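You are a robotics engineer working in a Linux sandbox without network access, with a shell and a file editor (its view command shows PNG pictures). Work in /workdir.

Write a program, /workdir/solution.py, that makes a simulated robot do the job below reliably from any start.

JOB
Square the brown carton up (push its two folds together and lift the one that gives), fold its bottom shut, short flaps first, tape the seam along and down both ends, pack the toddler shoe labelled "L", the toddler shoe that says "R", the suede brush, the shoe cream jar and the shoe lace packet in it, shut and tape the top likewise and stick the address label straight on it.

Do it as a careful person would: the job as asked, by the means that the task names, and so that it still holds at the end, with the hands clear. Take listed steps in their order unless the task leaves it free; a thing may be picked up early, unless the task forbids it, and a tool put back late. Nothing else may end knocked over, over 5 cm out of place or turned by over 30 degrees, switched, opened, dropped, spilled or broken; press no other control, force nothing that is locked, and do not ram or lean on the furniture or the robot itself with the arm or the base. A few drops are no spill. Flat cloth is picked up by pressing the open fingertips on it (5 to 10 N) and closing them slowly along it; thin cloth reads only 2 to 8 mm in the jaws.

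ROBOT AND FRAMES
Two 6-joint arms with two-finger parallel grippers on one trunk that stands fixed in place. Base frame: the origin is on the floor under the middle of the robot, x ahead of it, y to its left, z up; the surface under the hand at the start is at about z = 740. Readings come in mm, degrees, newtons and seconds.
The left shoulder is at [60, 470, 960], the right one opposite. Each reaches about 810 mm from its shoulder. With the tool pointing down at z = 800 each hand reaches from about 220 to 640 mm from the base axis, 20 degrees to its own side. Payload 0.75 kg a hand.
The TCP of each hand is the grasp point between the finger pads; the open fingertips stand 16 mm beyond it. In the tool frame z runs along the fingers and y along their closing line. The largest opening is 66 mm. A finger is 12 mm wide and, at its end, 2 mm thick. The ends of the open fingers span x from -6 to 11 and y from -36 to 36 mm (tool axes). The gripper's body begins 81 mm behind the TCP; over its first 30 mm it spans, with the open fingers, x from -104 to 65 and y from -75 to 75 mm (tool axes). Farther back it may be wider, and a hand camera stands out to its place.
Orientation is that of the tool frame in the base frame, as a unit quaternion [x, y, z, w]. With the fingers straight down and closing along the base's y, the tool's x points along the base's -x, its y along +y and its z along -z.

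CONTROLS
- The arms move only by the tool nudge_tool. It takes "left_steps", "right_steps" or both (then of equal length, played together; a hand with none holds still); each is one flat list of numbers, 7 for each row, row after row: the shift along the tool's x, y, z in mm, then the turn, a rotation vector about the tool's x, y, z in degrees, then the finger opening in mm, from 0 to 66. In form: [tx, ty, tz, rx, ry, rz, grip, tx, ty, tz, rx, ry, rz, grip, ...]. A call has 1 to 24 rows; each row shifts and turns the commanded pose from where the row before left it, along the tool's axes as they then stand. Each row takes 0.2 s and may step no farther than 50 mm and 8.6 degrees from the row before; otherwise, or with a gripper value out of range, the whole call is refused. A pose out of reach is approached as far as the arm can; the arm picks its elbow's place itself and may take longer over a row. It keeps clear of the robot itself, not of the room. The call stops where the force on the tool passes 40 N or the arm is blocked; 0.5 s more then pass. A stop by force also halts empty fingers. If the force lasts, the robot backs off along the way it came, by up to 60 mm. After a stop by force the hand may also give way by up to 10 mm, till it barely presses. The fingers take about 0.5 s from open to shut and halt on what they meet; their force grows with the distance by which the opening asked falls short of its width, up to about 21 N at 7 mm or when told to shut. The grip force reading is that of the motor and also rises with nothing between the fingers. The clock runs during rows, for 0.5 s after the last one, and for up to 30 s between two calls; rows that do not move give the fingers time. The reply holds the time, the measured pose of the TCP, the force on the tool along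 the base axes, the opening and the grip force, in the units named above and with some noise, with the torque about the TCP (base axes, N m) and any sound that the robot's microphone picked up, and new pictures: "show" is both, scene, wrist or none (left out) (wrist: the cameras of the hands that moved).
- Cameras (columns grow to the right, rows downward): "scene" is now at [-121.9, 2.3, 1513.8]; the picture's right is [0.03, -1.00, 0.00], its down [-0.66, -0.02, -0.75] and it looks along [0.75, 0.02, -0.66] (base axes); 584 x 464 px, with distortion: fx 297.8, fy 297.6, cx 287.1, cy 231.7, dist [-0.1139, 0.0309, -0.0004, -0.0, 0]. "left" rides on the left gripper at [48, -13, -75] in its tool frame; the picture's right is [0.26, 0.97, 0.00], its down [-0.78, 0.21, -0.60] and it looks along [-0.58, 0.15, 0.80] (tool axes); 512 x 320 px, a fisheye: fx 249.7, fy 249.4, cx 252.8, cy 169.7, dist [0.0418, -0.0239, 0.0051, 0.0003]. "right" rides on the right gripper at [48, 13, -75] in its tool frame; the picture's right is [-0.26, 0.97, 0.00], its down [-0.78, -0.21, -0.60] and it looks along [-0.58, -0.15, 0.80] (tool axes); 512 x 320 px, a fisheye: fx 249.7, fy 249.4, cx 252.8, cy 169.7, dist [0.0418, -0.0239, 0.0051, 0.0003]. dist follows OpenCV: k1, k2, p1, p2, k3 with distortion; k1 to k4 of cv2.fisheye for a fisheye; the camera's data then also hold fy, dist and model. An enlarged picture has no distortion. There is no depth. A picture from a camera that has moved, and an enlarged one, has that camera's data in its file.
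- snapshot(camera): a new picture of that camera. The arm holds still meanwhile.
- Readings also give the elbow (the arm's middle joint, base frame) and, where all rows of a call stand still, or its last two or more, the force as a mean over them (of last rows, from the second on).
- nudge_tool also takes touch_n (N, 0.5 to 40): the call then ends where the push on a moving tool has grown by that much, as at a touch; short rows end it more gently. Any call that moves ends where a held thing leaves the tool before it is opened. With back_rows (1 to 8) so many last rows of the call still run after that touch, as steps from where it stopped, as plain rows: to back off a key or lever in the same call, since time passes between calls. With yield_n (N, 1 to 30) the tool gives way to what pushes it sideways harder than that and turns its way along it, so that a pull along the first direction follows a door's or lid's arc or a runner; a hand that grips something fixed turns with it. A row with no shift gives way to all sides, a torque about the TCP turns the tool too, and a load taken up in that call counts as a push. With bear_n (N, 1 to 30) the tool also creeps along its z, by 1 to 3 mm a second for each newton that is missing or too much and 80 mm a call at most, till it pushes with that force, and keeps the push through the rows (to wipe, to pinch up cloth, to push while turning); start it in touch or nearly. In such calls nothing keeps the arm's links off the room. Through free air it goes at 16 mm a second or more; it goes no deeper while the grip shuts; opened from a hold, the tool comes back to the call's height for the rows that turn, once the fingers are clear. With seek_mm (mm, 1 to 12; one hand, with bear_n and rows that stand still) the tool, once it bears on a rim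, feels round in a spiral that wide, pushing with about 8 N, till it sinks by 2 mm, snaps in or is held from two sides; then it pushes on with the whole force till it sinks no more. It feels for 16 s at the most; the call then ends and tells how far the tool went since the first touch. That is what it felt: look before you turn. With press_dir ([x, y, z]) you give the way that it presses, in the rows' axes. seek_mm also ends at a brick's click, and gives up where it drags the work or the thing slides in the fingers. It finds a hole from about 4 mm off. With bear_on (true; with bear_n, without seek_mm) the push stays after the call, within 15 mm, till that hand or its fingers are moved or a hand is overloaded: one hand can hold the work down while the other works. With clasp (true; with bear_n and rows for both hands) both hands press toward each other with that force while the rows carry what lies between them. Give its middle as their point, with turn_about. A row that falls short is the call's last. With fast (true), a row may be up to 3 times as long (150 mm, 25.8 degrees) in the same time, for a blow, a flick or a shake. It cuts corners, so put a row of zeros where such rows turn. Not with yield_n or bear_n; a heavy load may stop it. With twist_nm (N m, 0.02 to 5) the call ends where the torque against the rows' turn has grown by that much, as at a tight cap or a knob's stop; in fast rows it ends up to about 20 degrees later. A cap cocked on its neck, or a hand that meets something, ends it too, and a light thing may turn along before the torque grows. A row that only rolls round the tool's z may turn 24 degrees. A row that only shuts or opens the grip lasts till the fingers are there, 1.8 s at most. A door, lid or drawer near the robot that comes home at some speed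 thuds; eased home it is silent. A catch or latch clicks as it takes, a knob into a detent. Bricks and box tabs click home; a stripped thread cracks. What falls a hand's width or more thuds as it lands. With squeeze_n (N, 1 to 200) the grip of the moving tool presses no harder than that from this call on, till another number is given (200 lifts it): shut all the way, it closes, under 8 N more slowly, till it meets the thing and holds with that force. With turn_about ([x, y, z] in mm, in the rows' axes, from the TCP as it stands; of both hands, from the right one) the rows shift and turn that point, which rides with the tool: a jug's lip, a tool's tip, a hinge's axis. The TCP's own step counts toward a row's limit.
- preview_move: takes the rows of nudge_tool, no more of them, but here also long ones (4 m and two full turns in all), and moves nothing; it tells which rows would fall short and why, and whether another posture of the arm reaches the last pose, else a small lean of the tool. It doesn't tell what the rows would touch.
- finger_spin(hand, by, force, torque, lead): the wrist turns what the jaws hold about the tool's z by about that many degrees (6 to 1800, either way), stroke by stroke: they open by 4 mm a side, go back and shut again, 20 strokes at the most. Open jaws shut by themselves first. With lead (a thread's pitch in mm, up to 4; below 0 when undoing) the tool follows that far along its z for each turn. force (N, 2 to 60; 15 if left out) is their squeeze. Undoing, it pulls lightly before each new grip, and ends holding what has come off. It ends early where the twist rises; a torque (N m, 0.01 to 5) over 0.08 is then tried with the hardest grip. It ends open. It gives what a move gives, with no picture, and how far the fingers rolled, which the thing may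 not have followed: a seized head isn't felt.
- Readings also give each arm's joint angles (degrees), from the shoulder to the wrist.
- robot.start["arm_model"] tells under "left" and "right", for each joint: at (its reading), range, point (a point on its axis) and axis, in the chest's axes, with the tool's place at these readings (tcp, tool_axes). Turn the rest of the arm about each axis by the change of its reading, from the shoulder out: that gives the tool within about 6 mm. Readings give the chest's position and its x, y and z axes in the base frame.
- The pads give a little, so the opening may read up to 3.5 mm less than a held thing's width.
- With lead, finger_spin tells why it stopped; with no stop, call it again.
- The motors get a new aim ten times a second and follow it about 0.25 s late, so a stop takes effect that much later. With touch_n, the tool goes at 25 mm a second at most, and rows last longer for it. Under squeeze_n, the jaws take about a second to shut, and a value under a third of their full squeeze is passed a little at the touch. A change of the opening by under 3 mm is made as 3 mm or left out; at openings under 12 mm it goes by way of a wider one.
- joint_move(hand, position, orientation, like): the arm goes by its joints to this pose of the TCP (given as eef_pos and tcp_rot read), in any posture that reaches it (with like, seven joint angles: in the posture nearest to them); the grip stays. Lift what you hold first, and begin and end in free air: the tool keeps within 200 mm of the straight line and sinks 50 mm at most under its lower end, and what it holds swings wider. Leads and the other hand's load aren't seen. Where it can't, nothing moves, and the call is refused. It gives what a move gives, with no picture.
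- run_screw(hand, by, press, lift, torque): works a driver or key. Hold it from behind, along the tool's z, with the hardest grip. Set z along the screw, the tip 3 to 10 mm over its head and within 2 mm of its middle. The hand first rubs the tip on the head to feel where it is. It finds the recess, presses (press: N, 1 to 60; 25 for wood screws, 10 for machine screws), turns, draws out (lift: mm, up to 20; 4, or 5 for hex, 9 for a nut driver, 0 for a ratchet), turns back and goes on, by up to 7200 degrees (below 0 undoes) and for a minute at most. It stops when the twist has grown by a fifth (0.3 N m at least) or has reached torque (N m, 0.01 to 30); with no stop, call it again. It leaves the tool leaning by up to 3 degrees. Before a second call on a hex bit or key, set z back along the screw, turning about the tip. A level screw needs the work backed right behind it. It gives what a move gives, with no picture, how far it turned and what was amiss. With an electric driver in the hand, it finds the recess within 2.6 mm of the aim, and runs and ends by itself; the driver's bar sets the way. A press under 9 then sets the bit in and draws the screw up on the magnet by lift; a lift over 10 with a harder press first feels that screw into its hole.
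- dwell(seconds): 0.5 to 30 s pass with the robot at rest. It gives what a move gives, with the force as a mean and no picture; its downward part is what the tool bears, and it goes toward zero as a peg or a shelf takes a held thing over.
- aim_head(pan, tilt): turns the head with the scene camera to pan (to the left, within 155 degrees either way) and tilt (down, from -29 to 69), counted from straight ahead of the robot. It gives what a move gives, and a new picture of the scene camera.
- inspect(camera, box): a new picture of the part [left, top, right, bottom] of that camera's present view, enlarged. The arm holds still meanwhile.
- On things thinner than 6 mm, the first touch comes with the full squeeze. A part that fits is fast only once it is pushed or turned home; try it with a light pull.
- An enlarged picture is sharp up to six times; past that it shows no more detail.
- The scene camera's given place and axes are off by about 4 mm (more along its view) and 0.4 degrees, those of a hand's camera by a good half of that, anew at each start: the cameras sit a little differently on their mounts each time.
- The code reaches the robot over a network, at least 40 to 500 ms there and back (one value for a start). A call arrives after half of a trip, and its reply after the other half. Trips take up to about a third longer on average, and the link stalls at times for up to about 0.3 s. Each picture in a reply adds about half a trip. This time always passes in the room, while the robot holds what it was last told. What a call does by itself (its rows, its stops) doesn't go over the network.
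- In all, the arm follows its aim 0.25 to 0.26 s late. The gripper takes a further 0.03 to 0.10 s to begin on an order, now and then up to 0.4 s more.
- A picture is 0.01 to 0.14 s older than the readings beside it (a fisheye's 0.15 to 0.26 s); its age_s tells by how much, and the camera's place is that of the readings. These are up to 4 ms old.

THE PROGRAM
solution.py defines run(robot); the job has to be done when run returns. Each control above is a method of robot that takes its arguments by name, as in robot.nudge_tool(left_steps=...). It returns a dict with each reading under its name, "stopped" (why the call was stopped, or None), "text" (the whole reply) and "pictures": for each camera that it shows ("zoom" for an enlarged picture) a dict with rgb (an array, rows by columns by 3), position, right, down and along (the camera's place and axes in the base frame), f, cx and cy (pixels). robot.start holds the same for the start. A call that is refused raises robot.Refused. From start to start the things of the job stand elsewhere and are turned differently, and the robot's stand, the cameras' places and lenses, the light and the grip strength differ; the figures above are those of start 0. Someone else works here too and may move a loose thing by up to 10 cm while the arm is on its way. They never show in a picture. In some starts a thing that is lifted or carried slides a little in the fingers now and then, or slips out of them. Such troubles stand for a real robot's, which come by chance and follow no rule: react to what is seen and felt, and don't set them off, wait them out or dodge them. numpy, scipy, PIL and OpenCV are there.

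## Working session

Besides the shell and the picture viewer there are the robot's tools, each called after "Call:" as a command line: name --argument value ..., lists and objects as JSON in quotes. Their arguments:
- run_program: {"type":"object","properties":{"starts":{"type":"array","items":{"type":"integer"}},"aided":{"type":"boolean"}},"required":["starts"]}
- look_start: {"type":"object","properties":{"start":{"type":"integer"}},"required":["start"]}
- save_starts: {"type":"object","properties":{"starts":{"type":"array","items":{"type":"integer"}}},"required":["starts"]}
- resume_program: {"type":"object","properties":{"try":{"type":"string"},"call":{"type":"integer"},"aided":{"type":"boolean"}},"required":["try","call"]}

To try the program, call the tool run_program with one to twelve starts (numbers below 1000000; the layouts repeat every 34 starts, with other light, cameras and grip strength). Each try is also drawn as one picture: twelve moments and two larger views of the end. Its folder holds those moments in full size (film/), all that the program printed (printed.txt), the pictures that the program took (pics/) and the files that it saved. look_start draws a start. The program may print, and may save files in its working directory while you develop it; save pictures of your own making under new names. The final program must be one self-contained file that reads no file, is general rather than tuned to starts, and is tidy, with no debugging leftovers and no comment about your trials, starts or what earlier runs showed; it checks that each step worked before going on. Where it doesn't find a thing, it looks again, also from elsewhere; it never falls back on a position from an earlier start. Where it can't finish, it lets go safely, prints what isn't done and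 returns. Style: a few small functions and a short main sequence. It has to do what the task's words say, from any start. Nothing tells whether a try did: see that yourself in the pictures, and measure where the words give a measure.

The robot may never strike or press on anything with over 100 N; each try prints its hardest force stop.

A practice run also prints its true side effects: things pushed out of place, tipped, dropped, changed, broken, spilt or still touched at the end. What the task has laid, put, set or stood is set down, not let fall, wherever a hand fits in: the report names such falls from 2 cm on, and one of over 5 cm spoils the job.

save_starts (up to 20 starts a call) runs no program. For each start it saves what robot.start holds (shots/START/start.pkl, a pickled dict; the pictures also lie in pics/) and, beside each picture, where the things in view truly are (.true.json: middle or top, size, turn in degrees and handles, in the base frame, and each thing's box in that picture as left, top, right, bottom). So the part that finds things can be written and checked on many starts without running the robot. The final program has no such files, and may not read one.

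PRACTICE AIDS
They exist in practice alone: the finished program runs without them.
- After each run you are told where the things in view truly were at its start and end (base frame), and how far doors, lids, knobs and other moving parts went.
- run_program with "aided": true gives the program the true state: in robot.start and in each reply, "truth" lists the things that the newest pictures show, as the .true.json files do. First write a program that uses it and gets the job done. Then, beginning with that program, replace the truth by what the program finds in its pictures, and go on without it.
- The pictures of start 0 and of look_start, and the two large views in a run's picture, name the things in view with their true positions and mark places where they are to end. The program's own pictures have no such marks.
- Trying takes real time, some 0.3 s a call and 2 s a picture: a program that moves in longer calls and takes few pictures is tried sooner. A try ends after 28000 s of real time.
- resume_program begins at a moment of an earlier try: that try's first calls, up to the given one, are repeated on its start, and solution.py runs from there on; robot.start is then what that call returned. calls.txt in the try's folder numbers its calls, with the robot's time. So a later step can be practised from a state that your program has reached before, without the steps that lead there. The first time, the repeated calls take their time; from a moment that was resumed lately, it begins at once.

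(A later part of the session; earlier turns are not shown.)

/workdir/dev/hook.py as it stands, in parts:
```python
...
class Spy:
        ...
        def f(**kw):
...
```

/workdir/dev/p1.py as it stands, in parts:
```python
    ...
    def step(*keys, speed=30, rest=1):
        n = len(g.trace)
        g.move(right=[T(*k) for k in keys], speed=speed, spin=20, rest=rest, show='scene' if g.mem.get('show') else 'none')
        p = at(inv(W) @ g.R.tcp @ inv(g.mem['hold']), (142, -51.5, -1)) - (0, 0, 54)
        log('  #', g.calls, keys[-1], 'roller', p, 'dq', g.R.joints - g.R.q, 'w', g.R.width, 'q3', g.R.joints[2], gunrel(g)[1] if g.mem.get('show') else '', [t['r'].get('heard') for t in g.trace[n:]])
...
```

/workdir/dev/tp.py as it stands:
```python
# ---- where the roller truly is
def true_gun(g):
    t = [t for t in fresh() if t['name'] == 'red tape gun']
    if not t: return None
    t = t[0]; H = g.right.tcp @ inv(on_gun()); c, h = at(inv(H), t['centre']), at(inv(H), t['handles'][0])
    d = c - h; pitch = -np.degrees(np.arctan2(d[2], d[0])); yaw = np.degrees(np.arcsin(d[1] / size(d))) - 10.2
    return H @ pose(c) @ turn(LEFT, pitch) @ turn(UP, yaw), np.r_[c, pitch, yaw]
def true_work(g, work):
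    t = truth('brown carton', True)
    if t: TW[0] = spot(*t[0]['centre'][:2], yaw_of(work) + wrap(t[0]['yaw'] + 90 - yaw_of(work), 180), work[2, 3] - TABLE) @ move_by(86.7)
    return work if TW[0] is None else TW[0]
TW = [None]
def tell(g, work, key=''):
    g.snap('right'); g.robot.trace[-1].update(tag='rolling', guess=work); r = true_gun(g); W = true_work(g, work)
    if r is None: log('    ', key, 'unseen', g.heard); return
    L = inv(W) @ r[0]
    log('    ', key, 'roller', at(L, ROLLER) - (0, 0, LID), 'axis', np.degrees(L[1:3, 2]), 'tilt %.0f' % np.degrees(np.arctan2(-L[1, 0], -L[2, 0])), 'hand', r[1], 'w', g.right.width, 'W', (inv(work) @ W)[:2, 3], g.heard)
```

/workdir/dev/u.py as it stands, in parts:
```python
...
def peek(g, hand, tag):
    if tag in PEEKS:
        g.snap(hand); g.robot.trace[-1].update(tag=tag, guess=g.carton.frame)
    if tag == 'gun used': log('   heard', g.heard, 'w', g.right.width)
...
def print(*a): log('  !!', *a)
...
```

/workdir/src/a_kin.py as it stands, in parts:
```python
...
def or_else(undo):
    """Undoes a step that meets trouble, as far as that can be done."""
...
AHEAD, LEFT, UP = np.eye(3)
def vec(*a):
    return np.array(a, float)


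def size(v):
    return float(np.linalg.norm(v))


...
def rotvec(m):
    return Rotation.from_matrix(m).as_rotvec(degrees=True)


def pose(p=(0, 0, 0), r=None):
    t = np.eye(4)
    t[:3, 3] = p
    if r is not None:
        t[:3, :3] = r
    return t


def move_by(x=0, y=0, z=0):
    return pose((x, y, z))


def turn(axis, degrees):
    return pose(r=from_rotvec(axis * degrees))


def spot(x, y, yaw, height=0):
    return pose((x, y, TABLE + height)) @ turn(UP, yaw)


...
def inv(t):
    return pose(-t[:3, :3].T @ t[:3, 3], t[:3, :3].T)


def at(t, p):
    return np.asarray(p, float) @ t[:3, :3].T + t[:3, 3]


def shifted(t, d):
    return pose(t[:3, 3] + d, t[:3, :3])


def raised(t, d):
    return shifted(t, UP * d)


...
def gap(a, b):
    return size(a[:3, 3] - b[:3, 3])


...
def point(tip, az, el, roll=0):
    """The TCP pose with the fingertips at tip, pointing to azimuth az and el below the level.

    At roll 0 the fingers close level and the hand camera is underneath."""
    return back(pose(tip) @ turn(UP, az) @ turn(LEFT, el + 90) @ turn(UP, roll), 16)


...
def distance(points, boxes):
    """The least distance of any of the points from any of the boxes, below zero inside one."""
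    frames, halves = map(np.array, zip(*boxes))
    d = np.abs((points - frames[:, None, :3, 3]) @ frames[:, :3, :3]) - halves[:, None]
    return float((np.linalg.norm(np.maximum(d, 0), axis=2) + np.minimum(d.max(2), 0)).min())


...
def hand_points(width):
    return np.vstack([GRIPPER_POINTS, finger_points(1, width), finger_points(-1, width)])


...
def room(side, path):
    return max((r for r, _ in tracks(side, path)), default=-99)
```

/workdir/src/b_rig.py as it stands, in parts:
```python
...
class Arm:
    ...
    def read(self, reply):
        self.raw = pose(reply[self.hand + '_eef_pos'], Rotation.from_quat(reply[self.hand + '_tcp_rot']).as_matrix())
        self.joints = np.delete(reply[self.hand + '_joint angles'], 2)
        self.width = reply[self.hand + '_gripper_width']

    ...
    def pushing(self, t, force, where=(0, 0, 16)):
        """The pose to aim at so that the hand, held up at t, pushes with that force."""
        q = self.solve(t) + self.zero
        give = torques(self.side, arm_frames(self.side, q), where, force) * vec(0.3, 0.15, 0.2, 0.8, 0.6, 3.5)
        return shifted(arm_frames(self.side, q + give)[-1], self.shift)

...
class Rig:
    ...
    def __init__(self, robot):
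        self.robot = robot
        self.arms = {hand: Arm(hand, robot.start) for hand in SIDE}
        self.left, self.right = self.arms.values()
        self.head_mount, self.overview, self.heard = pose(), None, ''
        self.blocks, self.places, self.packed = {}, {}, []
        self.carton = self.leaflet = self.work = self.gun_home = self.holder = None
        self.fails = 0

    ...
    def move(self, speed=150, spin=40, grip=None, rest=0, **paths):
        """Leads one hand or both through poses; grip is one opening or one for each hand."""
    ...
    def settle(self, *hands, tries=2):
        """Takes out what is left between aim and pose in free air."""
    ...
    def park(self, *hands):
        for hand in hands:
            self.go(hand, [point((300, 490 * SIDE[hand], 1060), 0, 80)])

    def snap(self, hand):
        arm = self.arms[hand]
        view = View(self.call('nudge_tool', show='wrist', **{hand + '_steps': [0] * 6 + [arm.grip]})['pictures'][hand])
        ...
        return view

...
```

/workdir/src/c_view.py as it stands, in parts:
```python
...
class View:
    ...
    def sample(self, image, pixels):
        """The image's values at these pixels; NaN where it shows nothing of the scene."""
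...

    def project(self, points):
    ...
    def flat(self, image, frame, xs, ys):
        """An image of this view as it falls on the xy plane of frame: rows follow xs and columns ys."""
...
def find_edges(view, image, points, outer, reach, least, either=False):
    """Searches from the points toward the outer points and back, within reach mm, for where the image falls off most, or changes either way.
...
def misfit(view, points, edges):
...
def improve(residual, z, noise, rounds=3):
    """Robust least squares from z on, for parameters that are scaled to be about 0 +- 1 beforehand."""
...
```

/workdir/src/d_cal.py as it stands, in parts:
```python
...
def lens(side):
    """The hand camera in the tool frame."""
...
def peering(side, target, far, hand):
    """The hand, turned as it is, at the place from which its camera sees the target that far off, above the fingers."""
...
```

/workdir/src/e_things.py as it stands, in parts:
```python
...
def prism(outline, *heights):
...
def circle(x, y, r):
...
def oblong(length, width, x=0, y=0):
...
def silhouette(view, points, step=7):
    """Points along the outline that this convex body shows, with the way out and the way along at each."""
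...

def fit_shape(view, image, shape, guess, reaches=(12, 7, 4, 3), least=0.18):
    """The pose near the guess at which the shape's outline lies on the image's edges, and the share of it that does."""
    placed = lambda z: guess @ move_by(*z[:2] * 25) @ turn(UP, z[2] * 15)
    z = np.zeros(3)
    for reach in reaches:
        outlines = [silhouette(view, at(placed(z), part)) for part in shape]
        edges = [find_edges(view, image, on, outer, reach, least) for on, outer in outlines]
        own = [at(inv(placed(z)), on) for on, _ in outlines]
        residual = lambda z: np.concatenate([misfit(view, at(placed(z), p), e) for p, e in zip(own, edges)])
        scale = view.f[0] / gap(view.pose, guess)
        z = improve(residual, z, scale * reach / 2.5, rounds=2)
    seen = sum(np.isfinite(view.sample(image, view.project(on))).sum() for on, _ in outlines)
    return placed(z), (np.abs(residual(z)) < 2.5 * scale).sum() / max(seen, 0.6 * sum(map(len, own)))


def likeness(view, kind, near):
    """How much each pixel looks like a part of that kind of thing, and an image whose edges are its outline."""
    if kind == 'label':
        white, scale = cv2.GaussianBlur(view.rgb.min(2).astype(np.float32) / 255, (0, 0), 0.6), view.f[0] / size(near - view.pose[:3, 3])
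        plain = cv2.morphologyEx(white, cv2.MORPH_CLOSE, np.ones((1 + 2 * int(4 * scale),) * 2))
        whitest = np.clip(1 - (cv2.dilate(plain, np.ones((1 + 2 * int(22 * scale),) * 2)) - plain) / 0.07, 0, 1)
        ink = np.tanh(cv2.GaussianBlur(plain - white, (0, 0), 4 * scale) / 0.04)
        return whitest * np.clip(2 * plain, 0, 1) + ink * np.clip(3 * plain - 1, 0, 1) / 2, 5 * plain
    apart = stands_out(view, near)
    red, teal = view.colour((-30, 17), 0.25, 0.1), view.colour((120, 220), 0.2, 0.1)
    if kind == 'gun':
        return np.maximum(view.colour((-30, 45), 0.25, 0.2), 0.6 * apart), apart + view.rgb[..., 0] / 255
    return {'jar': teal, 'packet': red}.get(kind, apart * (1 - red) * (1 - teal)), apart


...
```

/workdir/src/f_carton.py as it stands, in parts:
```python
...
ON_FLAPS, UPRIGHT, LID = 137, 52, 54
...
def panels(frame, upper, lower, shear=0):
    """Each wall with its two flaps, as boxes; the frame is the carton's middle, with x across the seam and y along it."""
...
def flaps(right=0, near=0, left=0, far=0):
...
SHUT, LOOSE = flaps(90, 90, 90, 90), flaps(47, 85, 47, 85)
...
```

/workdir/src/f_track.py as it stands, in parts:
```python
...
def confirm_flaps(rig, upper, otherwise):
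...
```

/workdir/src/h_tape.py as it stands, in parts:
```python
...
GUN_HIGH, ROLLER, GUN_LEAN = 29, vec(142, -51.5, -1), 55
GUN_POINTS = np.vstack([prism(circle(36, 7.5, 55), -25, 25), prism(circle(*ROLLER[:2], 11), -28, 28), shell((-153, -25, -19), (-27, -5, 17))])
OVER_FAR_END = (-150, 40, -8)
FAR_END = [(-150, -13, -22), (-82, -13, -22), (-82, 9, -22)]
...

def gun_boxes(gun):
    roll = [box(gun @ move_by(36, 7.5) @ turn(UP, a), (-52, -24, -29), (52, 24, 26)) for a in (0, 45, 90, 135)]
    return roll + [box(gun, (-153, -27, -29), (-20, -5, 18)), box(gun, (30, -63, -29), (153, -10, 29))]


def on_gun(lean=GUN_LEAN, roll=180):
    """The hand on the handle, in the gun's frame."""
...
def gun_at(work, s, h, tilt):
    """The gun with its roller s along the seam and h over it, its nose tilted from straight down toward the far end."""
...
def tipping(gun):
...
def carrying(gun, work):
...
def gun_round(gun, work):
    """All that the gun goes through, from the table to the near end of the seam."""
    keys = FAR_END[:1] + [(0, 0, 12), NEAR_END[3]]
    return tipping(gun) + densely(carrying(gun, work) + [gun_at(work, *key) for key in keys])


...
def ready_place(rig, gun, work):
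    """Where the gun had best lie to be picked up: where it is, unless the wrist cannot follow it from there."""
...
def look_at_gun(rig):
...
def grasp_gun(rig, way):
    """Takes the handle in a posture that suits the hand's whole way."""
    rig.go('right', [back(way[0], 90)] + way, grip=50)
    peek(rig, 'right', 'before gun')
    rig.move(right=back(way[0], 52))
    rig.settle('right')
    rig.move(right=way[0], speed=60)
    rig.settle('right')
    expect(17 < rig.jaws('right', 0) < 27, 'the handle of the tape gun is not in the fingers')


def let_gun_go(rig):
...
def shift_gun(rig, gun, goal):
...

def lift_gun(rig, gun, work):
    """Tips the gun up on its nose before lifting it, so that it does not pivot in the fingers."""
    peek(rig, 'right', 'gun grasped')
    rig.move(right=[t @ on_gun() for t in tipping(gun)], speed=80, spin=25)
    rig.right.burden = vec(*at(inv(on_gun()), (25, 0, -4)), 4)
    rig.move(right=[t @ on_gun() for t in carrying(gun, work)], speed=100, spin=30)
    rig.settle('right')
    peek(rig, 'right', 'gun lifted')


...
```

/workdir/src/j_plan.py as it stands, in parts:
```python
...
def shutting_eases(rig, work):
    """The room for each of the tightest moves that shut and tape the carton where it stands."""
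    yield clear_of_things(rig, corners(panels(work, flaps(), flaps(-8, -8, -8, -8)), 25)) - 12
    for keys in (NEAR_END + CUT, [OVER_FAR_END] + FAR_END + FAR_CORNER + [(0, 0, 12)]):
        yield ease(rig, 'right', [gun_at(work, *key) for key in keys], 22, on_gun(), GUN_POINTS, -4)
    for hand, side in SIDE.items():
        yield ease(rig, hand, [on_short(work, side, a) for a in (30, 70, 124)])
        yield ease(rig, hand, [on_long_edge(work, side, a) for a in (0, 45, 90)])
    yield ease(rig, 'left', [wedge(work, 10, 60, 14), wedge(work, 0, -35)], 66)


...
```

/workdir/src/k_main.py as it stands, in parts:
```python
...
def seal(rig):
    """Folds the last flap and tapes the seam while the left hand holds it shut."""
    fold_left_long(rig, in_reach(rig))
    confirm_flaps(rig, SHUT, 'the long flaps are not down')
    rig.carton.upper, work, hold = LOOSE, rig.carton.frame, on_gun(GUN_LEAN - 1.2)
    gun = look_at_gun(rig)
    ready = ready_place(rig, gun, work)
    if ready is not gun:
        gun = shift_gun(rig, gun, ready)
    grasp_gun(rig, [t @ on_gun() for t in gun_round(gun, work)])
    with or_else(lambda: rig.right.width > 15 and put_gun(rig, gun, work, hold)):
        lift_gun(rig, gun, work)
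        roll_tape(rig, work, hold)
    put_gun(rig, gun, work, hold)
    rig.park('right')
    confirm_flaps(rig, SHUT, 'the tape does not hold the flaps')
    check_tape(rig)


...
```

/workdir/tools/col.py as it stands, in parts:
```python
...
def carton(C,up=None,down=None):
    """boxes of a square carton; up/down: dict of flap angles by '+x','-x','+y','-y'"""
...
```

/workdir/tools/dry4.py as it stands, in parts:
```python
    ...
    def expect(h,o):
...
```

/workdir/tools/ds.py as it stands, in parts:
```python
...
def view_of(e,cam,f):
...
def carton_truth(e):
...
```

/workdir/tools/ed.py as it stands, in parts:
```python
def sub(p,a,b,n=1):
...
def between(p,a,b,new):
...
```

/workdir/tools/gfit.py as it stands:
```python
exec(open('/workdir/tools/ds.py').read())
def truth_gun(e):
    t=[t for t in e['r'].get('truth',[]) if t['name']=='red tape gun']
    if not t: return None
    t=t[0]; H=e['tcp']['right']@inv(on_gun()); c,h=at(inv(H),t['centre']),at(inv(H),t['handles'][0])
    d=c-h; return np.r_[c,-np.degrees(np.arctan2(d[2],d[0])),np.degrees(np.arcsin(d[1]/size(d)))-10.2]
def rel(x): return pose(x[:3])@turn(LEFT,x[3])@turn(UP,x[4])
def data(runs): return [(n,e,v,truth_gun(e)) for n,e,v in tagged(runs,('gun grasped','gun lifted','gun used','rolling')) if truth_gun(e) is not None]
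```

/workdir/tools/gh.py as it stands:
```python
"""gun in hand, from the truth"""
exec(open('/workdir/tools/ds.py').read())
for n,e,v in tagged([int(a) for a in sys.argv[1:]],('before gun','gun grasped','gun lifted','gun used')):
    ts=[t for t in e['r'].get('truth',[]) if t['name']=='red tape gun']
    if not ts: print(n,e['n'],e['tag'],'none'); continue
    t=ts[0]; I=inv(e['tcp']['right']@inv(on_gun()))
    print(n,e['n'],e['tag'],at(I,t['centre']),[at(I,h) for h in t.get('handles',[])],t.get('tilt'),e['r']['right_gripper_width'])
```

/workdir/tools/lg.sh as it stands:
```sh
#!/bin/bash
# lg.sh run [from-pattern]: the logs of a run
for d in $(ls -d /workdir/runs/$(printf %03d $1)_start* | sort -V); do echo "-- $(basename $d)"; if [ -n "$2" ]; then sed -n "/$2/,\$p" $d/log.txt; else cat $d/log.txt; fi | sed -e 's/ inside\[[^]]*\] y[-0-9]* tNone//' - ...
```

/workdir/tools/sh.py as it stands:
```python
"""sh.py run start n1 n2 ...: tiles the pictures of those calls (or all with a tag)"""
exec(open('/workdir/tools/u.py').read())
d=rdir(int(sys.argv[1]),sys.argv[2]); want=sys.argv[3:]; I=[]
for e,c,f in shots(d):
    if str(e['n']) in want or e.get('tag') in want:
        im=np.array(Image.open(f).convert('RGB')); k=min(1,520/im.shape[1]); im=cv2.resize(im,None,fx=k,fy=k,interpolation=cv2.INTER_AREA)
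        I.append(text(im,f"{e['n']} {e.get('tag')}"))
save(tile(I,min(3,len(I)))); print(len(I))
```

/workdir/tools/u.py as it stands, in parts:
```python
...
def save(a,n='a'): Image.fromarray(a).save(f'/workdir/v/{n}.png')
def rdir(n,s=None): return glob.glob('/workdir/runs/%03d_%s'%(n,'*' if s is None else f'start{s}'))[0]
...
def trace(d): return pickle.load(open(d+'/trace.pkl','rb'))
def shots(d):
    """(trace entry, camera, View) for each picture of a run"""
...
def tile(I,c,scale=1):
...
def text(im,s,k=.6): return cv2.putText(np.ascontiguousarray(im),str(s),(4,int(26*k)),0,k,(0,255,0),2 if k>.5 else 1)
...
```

```bash
cd /workdir && python3 - <<'E'
exec(open('tools/ed.py').read())
p='src/h_tape.py'
between(p,'OVER_FAR_END = ','def gun_boxes','''HANDLE = np.vstack([prism(oblong(129 - 2 * x, 19.5 - 2 * y, -88.5, -16.8), z - 17.5, 17.5 - z)
                    for x, y, z in ((0, 4, 4), (4, 0, 4), (4, 4, 0), (1.7, 1.7, 1.7))])
OVER_FAR_END = (-146, 36, 0)
FAR_END = [(-146, -34, -8), (-82, -13, -22), (-82, 9, -22)]
FAR_CORNER = [(-138, -5, -12), (-132, 22, 4)]
NEAR_CORNER = [(126, 4, 30), (148, 8, 50)]
NEAR_END = [(145, -14, 76), (110, -14, 76), (108, -40, 70)]
CUT = [(140, -44, 64), (138, -44, 32), (165, -10, 25), (150, 60, 15), (60, 70, 10)]


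''')
sub(p,'NEAR_END[3]]','NEAR_END[1]]')
between(p,'def lift_gun',None,'''def check_hold(rig):
    """Notes how the hand holds the gun, by the outlines of handle, hub and roll in its camera: the handle slides and pivots."""
    view, before = rig.snap('right'), rig.right.tcp @ inv(rig.hold)
    view.hidden[:] = 0
    r, g, b = cv2.split(cv2.GaussianBlur(view.rgb, (0, 0), 0.8) + np.float32(12))
    red, vivid = np.clip(3 * (r - g) / (r + g) - 0.4, 0, 1), np.clip(2.5 * (r - b) / (r + b) - 0.3, 0, 1)
    parts = (HANDLE, red), (prism(circle(36.5, 9, 38), 24), red), (prism(circle(36.5, 9, 55), -24, 24), vivid)
    placed = lambda z: before @ move_by(*z[:3] * (10, 2, 10) - (45, 15, 0)) @ turn(LEFT, 8 * z[3]) @ turn(UP, 5 * z[4]) @ move_by(45, 15)
    gun, fitting = fit_outlines(view, parts, placed, np.zeros(5), (14, 9, 5, 3, 2, 1.5), 3)
    expect(rig.right.width > 15 and fitting > 0.3, 'the tape gun is not in the fingers')
    rig.hold = inv(gun) @ rig.right.tcp
    return gun


def lift_gun(rig, gun, work):
    """Tips the gun up on its nose before lifting it, so that it does not pivot in the fingers."""
    rig.hold = on_gun()
    rig.move(right=[t @ rig.hold for t in tipping(gun)], speed=80, spin=25)
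    rig.right.burden = vec(*at(inv(rig.hold), (25, 0, -4)), 4)
    rig.move(right=[t @ rig.hold for t in carrying(gun, work)], speed=100, spin=30)
    check_hold(rig)


def put_gun(rig, gun, work):
    above, halfway, end = carrying(gun, work)
    rig.move(right=raised(rig.right.aim, max(0, 40 + LID + work[2, 3] - at(rig.right.aim @ inv(rig.hold), ROLLER)[2])))
    rig.move(right=[t @ rig.hold for t in (end, halfway, above)], speed=120, spin=35)
    check_hold(rig)
    rig.move(right=above @ rig.hold)
    rig.settle('right')
    rig.move(right=tipping(gun)[-1] @ rig.hold, speed=50)
    rig.right.burden = np.zeros(4)
    rig.move(right=[t @ rig.hold for t in tipping(gun)[::-1]], speed=80, spin=25, rest=1)
    let_gun_go(rig)


def take_gun(rig, work):
    """Picks the gun up, anew if it slides toward the fingertips, and gives the place that it came from."""
    for tries_left in (2, 1, 0):
        gun = look_at_gun(rig)
        ready = ready_place(rig, gun, work)
        if ready is not gun:
            gun = shift_gun(rig, gun, ready)
        grasp_gun(rig, [t @ on_gun() for t in gun_round(gun, work)])
        with or_else(lambda: put_gun(rig, gun, work)):
            lift_gun(rig, gun, work)
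        if at(rig.hold, (0, 0, 16))[2] < -7 or not tries_left:
            return gun
        put_gun(rig, gun, work)


def roll(rig, work, keys, speed=40, force=0):
    way = [rig.right.pushing(gun_at(work, *key) @ rig.hold, -force * UP, at(inv(rig.hold), ROLLER)) for key in keys]
    rig.move(right=way, speed=speed, spin=25, rest=1)


def roll_tape(rig, work):
    """Rolls the tape up the far end, along the seam and down the near end, and tears it off over the blade."""
    beside = lambda h: work @ point((55, -10, LID + h), 185, 30, 180)
    roll(rig, work, FAR_END[:1], 80)
    rig.settle('right')
    roll(rig, work, FAR_END[1:], 35)
    roll(rig, work, FAR_CORNER, 60)
    check_hold(rig)
    roll(rig, work, [(-100, 18, 11)], 60)
    roll(rig, work, [(s, 11, 12) for s in (-98, -70, -45, -15)], force=13)
    rig.move(left=[raised(rig.left.aim, 35), beside(25)])
    rig.move(left=beside(-14), speed=40)
    roll(rig, work, [(s, 11, 12) for s in (15, 45, 75, 112)], force=13)
    roll(rig, work, NEAR_CORNER, 60)
    check_hold(rig)
    roll(rig, work, NEAR_END[:1], 60)
    roll(rig, work, NEAR_END[1:], 35)
    roll(rig, work, CUT[:2], 50)
    roll(rig, work, CUT[2:], 90)
    rig.move(left=[beside(40), shifted(beside(120), 140 * work[:3, 0])])
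''')
sub(p,"    peek(rig, 'right', 'before gun')\n","")
p='src/e_things.py'
between(p,'def fit_shape','def likeness','''def fit_outlines(view, parts, placed, z, reaches, step=7):
    """The pose placed(z) at which the outlines of the parts, (body, image), lie on the images' edges, and the share of them that does."""
    scale = view.f[0] / gap(view.pose, placed(z))
    for reach in reaches:
        outlines = [silhouette(view, at(placed(z), body), step) for body, _ in parts]
        edges = [find_edges(view, image, on, outer, reach, 0.18) for (_, image), (on, outer) in zip(parts, outlines)]
        own = [at(inv(placed(z)), on) for on, _ in outlines]
        residual = lambda z: np.concatenate([misfit(view, at(placed(z), p), e) for p, e in zip(own, edges)])
        z = improve(residual, z, scale * reach / 2.5, rounds=2)
    seen = sum(np.isfinite(view.sample(parts[0][1], view.project(on))).sum() for on, _ in outlines)
    return placed(z), (np.abs(residual(z)) < 2.5 * scale).sum() / max(seen, 0.6 * sum(map(len, own)))


def fit_shape(view, image, shape, guess):
    placed = lambda z: guess @ move_by(*z[:2] * 25) @ turn(UP, z[2] * 15)
    return fit_outlines(view, [(body, image) for body in shape], placed, np.zeros(3), (12, 7, 4, 3))


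''')
sub('src/j_plan.py','for keys in (NEAR_END + CUT, [OVER_FAR_END] + FAR_END + FAR_CORNER + [(0, 0, 12)]):','for keys in (NEAR_CORNER + NEAR_END + CUT, [OVER_FAR_END] + FAR_END + FAR_CORNER + [(0, 0, 12)]):')
sub('src/b_rig.py','self.gun_home = self.holder = None','self.gun_home = self.hold = self.holder = None')
between('src/k_main.py',"    rig.carton.upper, work, hold = LOOSE","    rig.park('right')\n    confirm_flaps(rig, SHUT, 'the tape",'''    rig.carton.upper, work = LOOSE, rig.carton.frame
    gun = take_gun(rig, work)
    with or_else(lambda: put_gun(rig, gun, work)):
        roll_tape(rig, work)
    put_gun(rig, gun, work)
''')
E
cat > /tmp/c.py <<'E'
exec(open('/workdir/tools/gfit.py').read())
import types
R=[]
f0=fit_outlines
def fit_outlines(*a):
    global K; g,K=f0(*a); return g,K
for n,e,v,x in data([int(a) for a in sys.argv[1:]]):
    rig=types.SimpleNamespace(snap=lambda h:v,right=types.SimpleNamespace(tcp=e['tcp']['right'],width=22),hold=on_gun())
    try: G=check_hold(rig)
    except Trouble: print(n,e['n'],'lost',K); continue
    d=inv(e['tcp']['right']@inv(on_gun())@rel(x))@G
    R.append(np.r_[at(d,ROLLER)-ROLLER,rotvec(d[:3,:3])[1:],K*10])
    if size(R[-1][:3])>6: print(n,e['n'],x,R[-1])
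print('mean',np.mean(R,0),'sd',np.std(R,0),'min k',np.min(R,0)[-1])
E
python3 /tmp/c.py 79 80
cat > dev/x7.py <<'E'
UNTIL = 'tape1'
BLADE = vec(129.5, -27.5, 0)
def roll(rig, work, keys, speed=40, force=0, f=roll):
    for key in keys:
        rig.heard = ''; f(rig, work, [key], speed, force); tell(rig, work, key)
CUT = [(140, -44, 64), (138, -44, 48), (138, -44, 32), (132, -44, 32), (126, -44, 32), (126, -44, 22), (120, -44, 22), (140, -44, 22), (165, -10, 25), (150, 60, 15), (60, 70, 10)]
def attempt(rig, what, step):
    step(rig); return True
E
sed -i "s/'axis', np.degrees/'blade', (at(L, (129.5, -27.5, 0)) - (0, 0, LID))[1:], 'axis', np.degrees/" dev/tp.py
python3 tools/mk.py u.py,tp.py,x7.py 79 long1
```

```text
080_12 169 [ 6.8  1.5 -6.8 -6.5  0.2] [ 1.7  1.3  5.8 -2.3  0.4  7.6]
mean [ 0.2  1.3  2.  -0.8  0.3  7.5] sd [1.6 1.9 1.9 0.6 0.6 0.7] min k 5.605381165919282
079_start12 call 126
```

Call:
resume_program --try "079_start12" --call 126 --aided true

```text
start 12: the program ran to its end; ended at 419 s after 104 calls; force stops 0; side effects: none; picture: runs/081_start12/film.png
truly, at the start (base frame, mm): brown carton middle [441.0, 100.0, 742.0], turned -90.0 degrees; toddler shoe middle [371.0, 385.0, 762.0], turned 0.0 degrees; brown carton inside top [396.0, 100.0, 828.0], turned -90.0 degrees; toddler shoe middle [669.0, 396.0, 762.0], turned -71.0 degrees; suede brush middle [504.0, 267.0, 754.0], turned -34.0 degrees; shoe cream jar middle [558.0, 453.0, 759.0], turned -73.0 degrees; shoe lace packet middle [606.0, 263.0, 751.0], turned -88.0 degrees; address label middle [511.0, -450.0, 815.0], turned -90.0 degrees; brown carton back bottom flap middle [347.0, -70.0, 752.0], turned to 0.0 degrees (shut 90.0, open 0.0);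 brown carton back wall middle [441.0, -70.0, 752.0], turned to 178.0 degrees (shut 90.0, open 0.0); brown carton front bottom flap middle [347.0, 100.0, 742.0], turned to 0.0 degrees (shut 90.0, open 0.0); brown carton back top flap middle [535.0, -70.0, 752.0], turned to 0.0 degrees (shut 90.0, open 0.0); brown carton left bottom flap middle [351.0, 135.0, 749.0], turned to 0.0 degrees (shut 90.0, open 0.0); brown carton left wall middle [441.0, 135.0, 749.0], turned to 2.0 degrees (shut 90.0, open 0.0); red tape gun middle [455.0, -298.0, 769.0], turned 5.0 degrees; brown carton front top flap middle [535.0, 100.0, 742.0], turned to 0.0 degrees (shut 90.0, open 0.0)
truly, at the end (base frame, mm): brown carton middle [339.0, -100.0, 876.0], turned -27.0 degrees; toddler shoe middle [371.0, 385.0, 762.0], turned 0.0 degrees; brown carton inside top [379.0, -23.0, 921.0], turned -27.0 degrees; toddler shoe middle [669.0, 396.0, 762.0], turned -71.0 degrees; suede brush middle [504.0, 268.0, 754.0], turned -33.0 degrees; shoe cream jar middle [558.0, 453.0, 759.0], turned -73.0 degrees; shoe lace packet middle [606.0, 264.0, 751.0], turned -89.0 degrees; address label middle [511.0, -450.0, 815.0], turned -90.0 degrees; brown carton right wall middle [490.0, -80.0, 876.0], turned to 87.7 degrees (shut 90.0, open 0.0); brown carton right bottom flap middle [453.0, -59.0, 923.0], turned to 90.0 degrees (shut 90.0, open 0.0); brown carton right top flap middle [490.0, -80.0, 787.0], turned to -0.0 degrees (shut 90.0, open 0.0); brown carton front bottom flap middle [359.0, -61.0, 927.0], turned to 90.1 degrees (shut 90.0, open 0.0); brown carton back bottom flap middle [405.0, 13.0, 927.0], turned to 90.3 degrees (shut 90.0, open 0.0); red tape gun middle [455.0, -299.0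, 769.0], turned 4.0 degrees; brown carton back wall middle [425.0, 51.0, 876.0], turned to 92.3 degrees (shut 90.0, open 0.0); brown carton front top flap middle [340.0, -99.0, 783.0], turned to 1.4 degrees (shut 90.0, open 0.0)
truly, parts that move: brown carton back bottom flap turns from 90 (shut) to 0 (open) degrees: 0 at the start, -1.3 to 90.3 on the way, 90.3 at the end; brown carton back wall turns from 90 (shut) to 0 (open) degrees: 178 at the start, 92.3 to 178 on the way, 92.3 at the end; brown carton front bottom flap turns from 90 (shut) to 0 (open) degrees: 0 at the start, 0 to 90.3 on the way, 90.1 at the end; brown carton back top flap turns from 90 (shut) to 0 (open) degrees: 0 at the start, 0 to 1.3 on the way, 1.2 at the end; brown carton left bottom flap turns from 90 (shut) to 0 (open) degrees: 0 at the start, 0 to 90 on the way, 90 at the end; brown carton left wall turns from 90 (shut) to 0 (open) degrees: 2 at the start, 2 to 87.7 on the way, 87.7 at the end; brown carton front top flap turns from 90 (shut) to 0 (open) degrees: 0 at the start, -1 to 1.8 on the way, 1.4 at the end; brown carton right bottom flap turns from 90 (shut) to 0 (open) degrees: 86.9 at the start, 86.9 to 90 on the way, 90 at the end
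```

```bash
cd /workdir && tools/lg.sh 81 | grep -v "^   f " | sed -e 's/  */ /g' -e 's/\[ /[/g'; python3 tools/gh.py 81 | head -0; python3 tools/sh.py 81 12 'far wall' dev_f
```

```text
-- 081_start12
 n ['look_closely'] gun (453 -296 5) moved 1 err [-1.3 1.7 0.5]
 (-146, -34, -8) roller [-0.2 -139.9 -34.3] blade [-165.6 -26. ] axis [1.1 -0.3] tilt -10 hand [-1.5 1.1 -0.6 0.3 -0.3] w 21.8 W [-2.2 -2.3] 
 (-82, -13, -22) roller [-10.3 -139.1 -39.6] blade [-164.4 -29.8] axis [-0.3 1.3] tilt -6 hand [-4.5 11.9 -0.6 -1.1 14.3] w 26.3 W [-2.2 -2.3] rip
 (-82, 9, -22) roller [-5.8 -139.4 -16.3] blade [-164.6 -6.6] axis [0.1 0.8] tilt -6 hand [-4.7 11.9 -0.4 -1.4 14.4] w 26.3 W [-2.2 -2.3] 
 (-138, -5, -12) roller [3.1 -138.3 -5.7] blade [-164.3 1.7] axis [0.7 -1.3] tilt -12 hand [2.7 2.3 0.8 0.8 1.5] w 21.8 W [-2.2 -2.3] 
 (-132, 22, 4) roller [1.7 -128.3 18.3] blade [-151.4 32.1] axis [0.7 -1.7] tilt 3 hand [3.9 1.9 0.1 1.3 0.9] w 21.8 W [-2.2 -2.3] 
 (-100, 18, 11) roller [2.5 -93.2 20.4] blade [-114.8 36.7] axis [0.8 -0.7] tilt 10 hand [4. 1.5 0.9 0.9 0.7] w 21.8 W [-2.2 -2.3] 
 (-98, 11, 12) roller [-2.7 -90.5 7.9] blade [-111.8 24.6] axis [0.6 0.2] tilt 11 hand [4.6 1.7 1.2 0.9 0.8] w 21.8 W [-2.2 -2.3] snap, rip
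 (-70, 11, 12) roller [-6.1 -63.6 8.7] blade [-84.7 25.6] axis [0.7 0.7] tilt 11 hand [4.1 2.2 1.2 0.6 1. ] w 21.8 W [-2.2 -2.3] rip
 (-45, 11, 12) roller [-5.9 -38.8 8.8] blade [-60. 25.6] axis [0.5 0.2] tilt 11 hand [4.2 1.1 1. 1.1 0.6] w 21.8 W [-2.2 -2.3] rip
 (-15, 11, 12) roller [-5.4 -11.5 8.8] blade [-32.7 25.6] axis [0.4 0.2] tilt 11 hand [4.3 1.7 1.4 1.1 0.7] w 21.8 W [-2.2 -2.3] rip
 (15, 11, 12) roller [-3.5 20.7 8.8] blade [-0.5 25.6] axis [0.7 0.1] tilt 11 hand [4.4 1.9 1.1 1.1 0.7] w 21.8 W [-2.2 -2.3] rip
 (45, 11, 12) roller [-3.8 49.8 8.8] blade [28.6 25.6] axis [0.6 0.2] tilt 11 hand [4.7 1.7 1.9 0.9 0.8] w 21.8 W [-2.2 -2.3] rip
 (75, 11, 12) roller [-5.5 78.5 8.9] blade [57.2 25.6] axis [0.8 0.1] tilt 11 hand [4.8 1.9 1.7 1.3 0.6] w 21.8 W [-2.2 -2.3] rip
 (112, 11, 12) roller [0.9 116. 8.8] blade [94.8 25.6] axis [0.8 0.1] tilt 11 hand [4.8 1.1 1.9 1.1 0.5] w 21.8 W [-2.2 -2.3] rip
 (126, 4, 30) roller [3.7 137. 3.4] blade [121.6 25.6] axis [0.7 -0.2] tilt 28 hand [5.5 0.1 2.9 0.5 -0.1] w 21.8 W [-2.2 -2.3] 
 (148, 8, 50) roller [2.6 156.6 4.8] blade [149.8 31. ] axis [0.4 -0.3] tilt 48 hand [5.4 1. 2.7 1. 0.1] w 21.8 W [-2.2 -2.3] 
 (145, -14, 76) roller [4.3 146.6 -13.9] blade [153. 12.4] axis [0.6 -0. ] tilt 76 hand [5.2 0.4 2.6 0.7 -0.2] w 21.8 W [-2.2 -2.3] 
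 (110, -14, 76) roller [-7.1 131.4 -34.1] blade [134.7 -7.2] axis [2.5 0.5] tilt 69 hand [6.1 -4.9 6. -2.6 -6.1] w 23.1 W [-2.2 -2.3] rip
 (108, -40, 70) roller [-6.4 131.7 -59.9] blade [131.8 -32.9] axis [2.5 0.7] tilt 63 hand [6.8 -5.5 6.1 -2.7 -7.1] w 23.4 W [-2.2 -2.3] 
 (140, -44, 64) roller [-5.9 157.2 -57.9] blade [154.8 -30.9] axis [3.6 1. ] tilt 57 hand [6.5 -5. 6.1 -3.1 -6.8] w 23.4 W [-2.2 -2.3] 
 (138, -44, 48) roller [-8.2 159.9 -58.7] blade [150.1 -33.4] axis [2.9 2.4] tilt 41 hand [6.9 -5.6 6.1 -3.3 -7.5] w 23.4 W [-2.2 -2.3] 
 (138, -44, 32) roller [-4.4 153.1 -52.5] blade [137.7 -30.3] axis [2. 2.2] tilt 28 hand [8.4 -2.8 5.6 -2.3 -4.6] w 22.9 W [-2.2 -2.3] 
 (132, -44, 32) roller [-3.2 146.9 -52.6] blade [131.5 -30.4] axis [1.7 1.8] tilt 28 hand [8.6 -3. 5.3 -1.9 -4.7] w 22.9 W [-2.2 -2.3] 
 (126, -44, 32) roller [-3.8 143. -52.8] blade [127.4 -30.7] axis [1.8 1.7] tilt 27 hand [8.8 -3. 5.7 -1.8 -5.1] w 22.9 W [-2.2 -2.3] 
 (126, -44, 22) roller [-1.1 146.4 -47.9] blade [127.1 -28.8] axis [0.9 1.1] tilt 17 hand [8.7 -2.9 4.5 -1.5 -5.2] w 22.9 W [-2.2 -2.3] 
 (120, -44, 22) roller [-3. 145.8 -46.8] blade [126.4 -27.9] axis [1. 1.4] tilt 17 hand [8.8 -3.2 5.3 -2.1 -5. ] w 22.9 W [-2.2 -2.3] 
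 (140, -44, 22) roller [-0.3 157.1 -47.9] blade [138. -28.7] axis [1.4 1.5] tilt 18 hand [8.3 -2.6 4.8 -1.7 -4.7] w 22.9 W [-2.2 -2.3] 
 (165, -10, 25) roller [-0.7 183.2 -17. ] blade [165. 3.] axis [1.5 1.7] tilt 20 hand [8.4 -3.2 4.7 -1.8 -5.2] w 22.9 W [-2.2 -2.3] 
 (150, 60, 15) roller [1.7 168.1 61.7] blade [147. 78.6] axis [0.8 0.7] tilt 11 hand [8.2 -3. 4. -1.1 -4.2] w 22.9 W [-2.2 -2.3] snap
 (60, 70, 10) roller [9.2 70.3 67.5] blade [48.2 83. ] axis [0.3 -1.7] tilt 8 hand [7.9 -1.9 1.3 1.5 -2.7] w 22.1 W [-2.2 -2.3] 
 T tape1 Fb=90 Kb=90 Rb=90 Rw=88 [339, -100, 876] y-27 t90
== tape1 call 230 t 419.0
== end call 230 t 419.0
9
```

View /workdir/v/a.png

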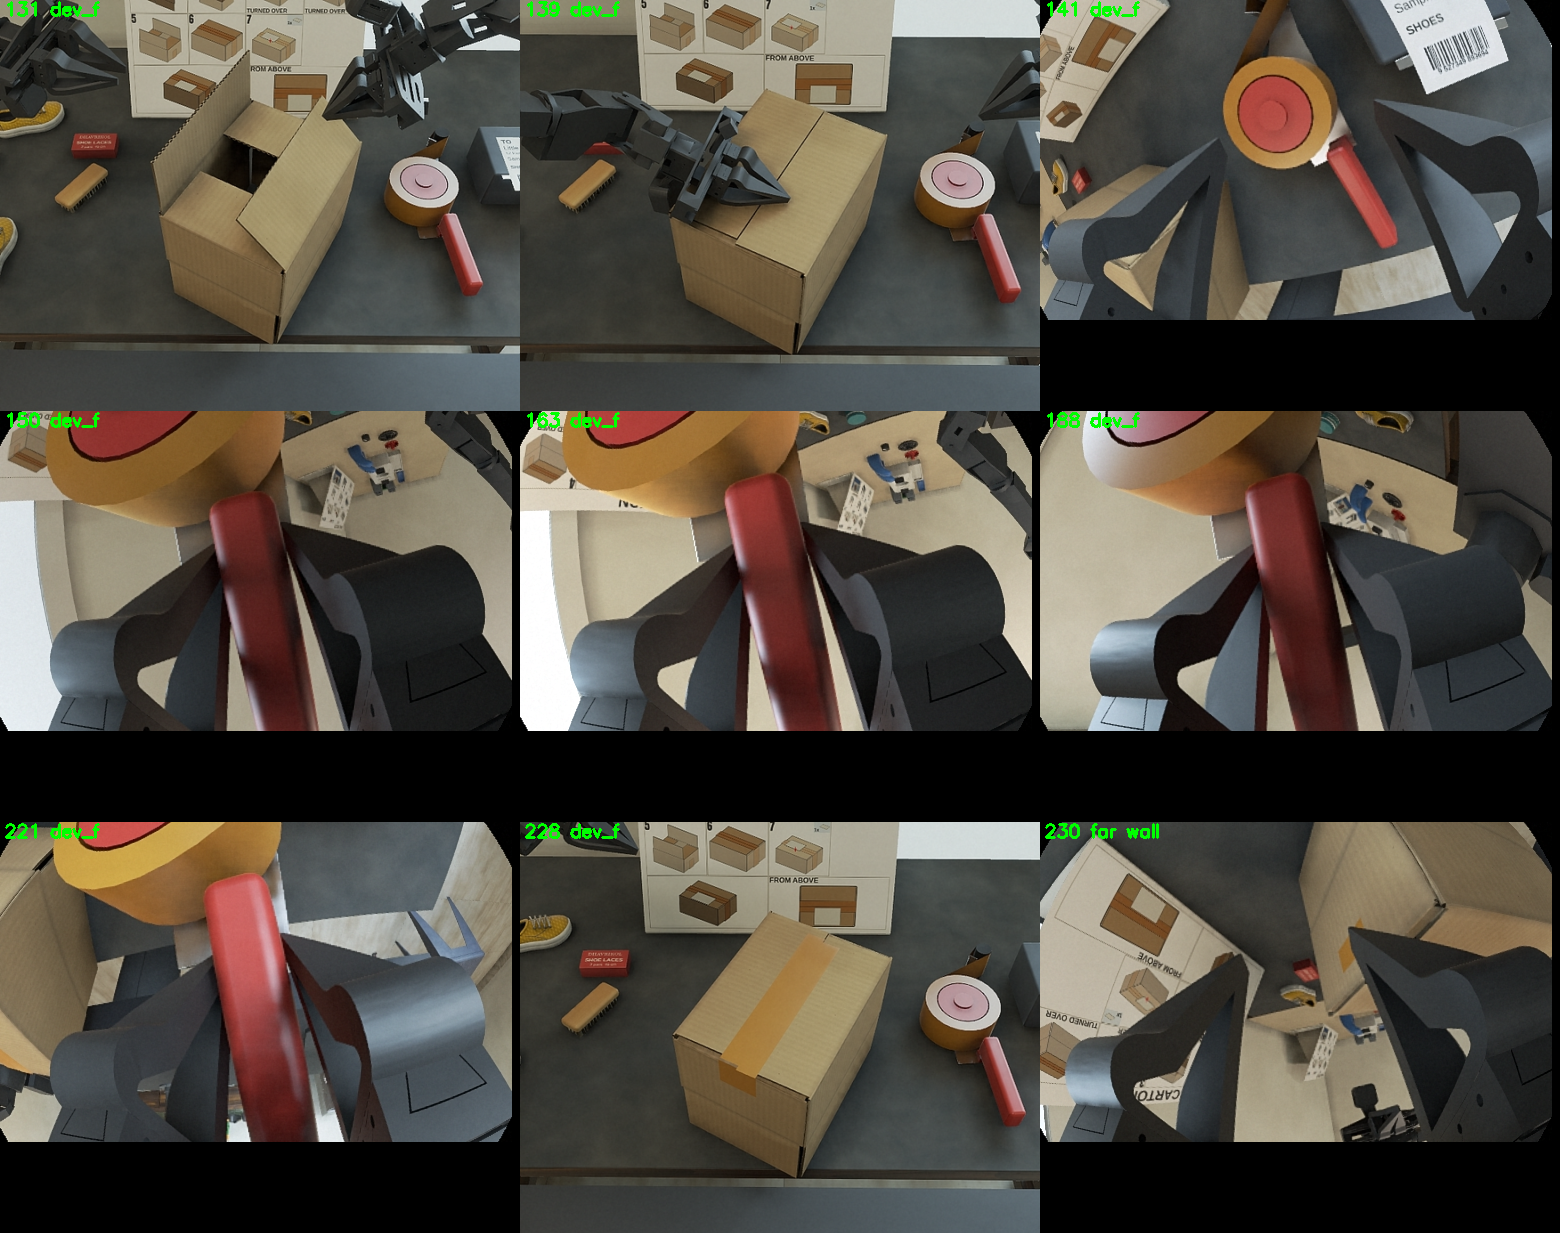

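```bash
cd /workdir && cat > /tmp/d.py <<'E'
exec(open('/workdir/tools/ds.py').read())
I=[]
def faces(W): return {'top':(W@move_by(z=LID)@turn(UP,90),(-135,135)),'near':(W@move_by(0,123.5,LID)@turn(AHEAD,-90)@turn(UP,90),(-15,115)),'far':(W@move_by(0,-123.5,LID)@turn(AHEAD,90)@turn(UP,-90),(-15,115))}
def cut(v,W,k):
    F,(a,b)=faces(W)[k]; im=v.flat(v.rgb,F,np.arange(a,b,.5),np.arange(-50,50,.5)).copy()
    for x in range(-120,121,20):
        if a<x<b: cv2.line(im,(0,int((x-a)*2)),(16 if x else 40,int((x-a)*2)),(0,0,255),1)
    return im
for r,ns in ((79,(181,)),(81,(228,230))):
    for e,c,f in shots(rdir(r)):
        if e['n'] in ns:
            v=view_of(e,c,f); T=carton_truth(e); t=T['']; W=spot(*t['centre'][:2],t['yaw']+90,137)@move_by(86.7)
            for k in (('far',) if c=='right' else ('top','near')): I.append(text(cut(v,W,k),f'{r} {k}',.5))
save(tile(I,5))
E
python3 /tmp/d.py
```

```text
(no output)
```

View /workdir/v/a.png

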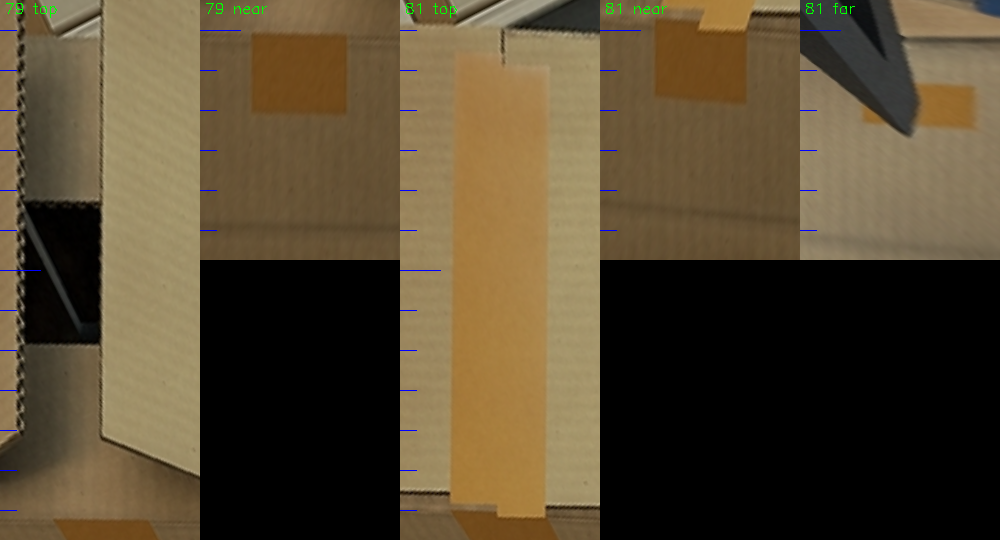

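```bash
cd /workdir && cat > /tmp/e.py <<'E'
exec(open('/workdir/tools/u.py').read())
for r,a,b,lean in ((48,130,146,47.5),(43,157,163,47.5),(75,191,201,55),(76,163,173,55)):
    d=rdir(r,27 if r==76 else None); print(d[-12:]); W=None
    for e in trace(d):
        R=e['r']
        for t in R.get('truth',[]):
            if t['name']=='brown carton': W=spot(*t['centre'][:2],t['yaw']+90,137)@move_by(86.7)
        if a<=e['n']<=b and 'right_eef_pos' in R and W is not None:
            G=inv(W)@pose(R['right_eef_pos'],Rotation.from_quat(R['right_tcp_rot']).as_matrix())@inv(on_gun(lean))
            print('  ',e['n'],(at(G,ROLLER)-(0,0,LID)).round(),'tilt %.0f'%np.degrees(np.arctan2(-G[1,0],-G[2,0])),R.get('heard') or '')
E
python3 /tmp/e.py
```

```text
/048_start12
   130 [  7. 137. -17.] tilt 79 
   131 [ 10. 121. -21.] tilt 79 rip
   133 [ 12. 120. -63.] tilt 79 rip
   135 [ 14. 118. -63.] tilt 80 
   136 [ 18. 168. -65.] tilt 78 
   138 [ 15. 120. -69.] tilt 55 
   140 [ 15. 124. -72.] tilt 40 
   142 [ 19. 141. -67.] tilt 27 
   144 [20. 64. 74.] tilt 9 snap
   146 [20. 64. 75.] tilt 9 
/043_start12
   157 [ -10. -117.  -57.] tilt 8 
   158 [ -11. -114.  -36.] tilt 8 rip
   159 [  -4. -131.   31.] tilt 5 
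   161 [  -4. -156.   26.] tilt 6 
   162 [  -4. -150.  -54.] tilt -14 snap
   163 [  -6. -129.  -57.] tilt -13 
/075_start12
   191 [-18.  87.   2.] tilt 81 
   192 [-17.  86.  -4.] tilt 82 rip
   193 [-17.  84.  -7.] tilt 83 
   194 [-17. 134. -32.] tilt 61 rip
   195 [-16. 160. -13.] tilt 41 
   196 [-13. 147.  61.] tilt 14 
   197 [-13.  61.  71.] tilt 9 
   199 [-13.  61.  71.] tilt 9 
   200 [-191. -265.  -79.] tilt 25 snap
   201 [-228. -300. -142.] tilt 28 
/076_start27
   163 [ 15. 155.  -2.] tilt 77 
   164 [ 15. 155.  -2.] tilt 77 
   165 [ 40. 152.  -2.] tilt 77 rip
   166 [ 43. 151.  -2.] tilt 77 
   167 [ 45. 150.  -2.] tilt 77 
   168 [ 45. 152.  -2.] tilt 77 
   169 [ 47. 150.  -2.] tilt 77 
   170 [ 48. 150.  -6.] tilt 77 
   171 [ 49. 187. -20.] tilt 34 
   172 [28. 96. 75.] tilt 13 snap
   173 [29. 98. 75.] tilt 13 
```

```bash
cd /workdir
cat > /tmp/f.py <<'E'
exec(open('/workdir/tools/u.py').read())
for h in (137,52):
  for W in (spot(385,-15,62,h),spot(400,-30,66,h),spot(360,40,52,h)):
    tg=at(W,(0,-123.5,LID-20)); R=[]
    for az,el,roll,far in product(range(20,121,10),range(30,91,10),range(-180,180,30),(130,170)):
        t=peering(-1,tg,far,W@point((0,0,0),az,el,roll)); eye=at(inv(W),(t@lens(-1))[:3,3])-(0,-123.5,LID-20)
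        ang=np.degrees(np.arcsin(-eye[1]/size(eye))); pts=at(t,hand_points(66))
        if ang>25 and (r:=room(-1,[t]))>8: R.append((min(r,20)+min(ang,45),az,el,roll,far,round(ang),round(r),round(distance(pts,panels(W,SHUT,flaps()))),round(pts[:,0].max()),round(pts[:,2].min())))
    print(h,[tuple(int(x) for x in r[1:]) for r in sorted(R,key=lambda r:-r[0]+r[-2]/10)[:5]])
E
python3 /tmp/f.py
```

```text
137 [(30, 40, -90, 130, 48, 37, 23, 570, 901), (30, 30, -90, 130, 51, 35, 22, 571, 894), (30, 30, -60, 130, 47, 35, 5, 573, 892), (30, 40, -60, 130, 45, 37, 6, 573, 900), (30, 30, -120, 130, 46, 36, 18, 574, 898)]
137 [(30, 40, -90, 130, 48, 31, 23, 598, 901), (30, 30, -90, 130, 51, 30, 22, 599, 894), (30, 40, -60, 130, 45, 32, 6, 599, 900), (30, 30, -120, 130, 46, 30, 18, 601, 898), (30, 30, -60, 130, 47, 30, 5, 601, 892)]
137 [(30, 30, -90, 130, 51, 38, 22, 516, 894), (30, 30, -60, 130, 47, 38, 5, 516, 892), (30, 40, -60, 130, 45, 37, 6, 517, 900), (30, 40, -90, 130, 48, 37, 23, 518, 901), (30, 30, -120, 130, 46, 38, 18, 520, 898)]
52 [(30, 40, -90, 130, 48, 29, 23, 570, 816), (30, 30, -90, 130, 51, 26, 22, 571, 809), (30, 30, -60, 130, 47, 26, 5, 573, 807), (30, 40, -60, 130, 45, 29, 6, 573, 815), (30, 30, -120, 130, 46, 26, 18, 574, 813)]
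52 [(30, 40, -90, 130, 48, 24, 23, 598, 816), (30, 30, -90, 130, 51, 21, 22, 599, 809), (30, 40, -60, 130, 45, 24, 6, 599, 815), (30, 30, -120, 130, 46, 22, 18, 601, 813), (30, 30, -60, 130, 47, 21, 5, 601, 807)]
52 [(30, 30, -90, 130, 51, 33, 22, 516, 809), (30, 30, -60, 130, 47, 33, 5, 516, 807), (30, 40, -60, 130, 45, 32, 6, 517, 815), (30, 40, -90, 130, 48, 32, 23, 518, 816), (30, 30, -120, 130, 46, 33, 18, 520, 813)]
```

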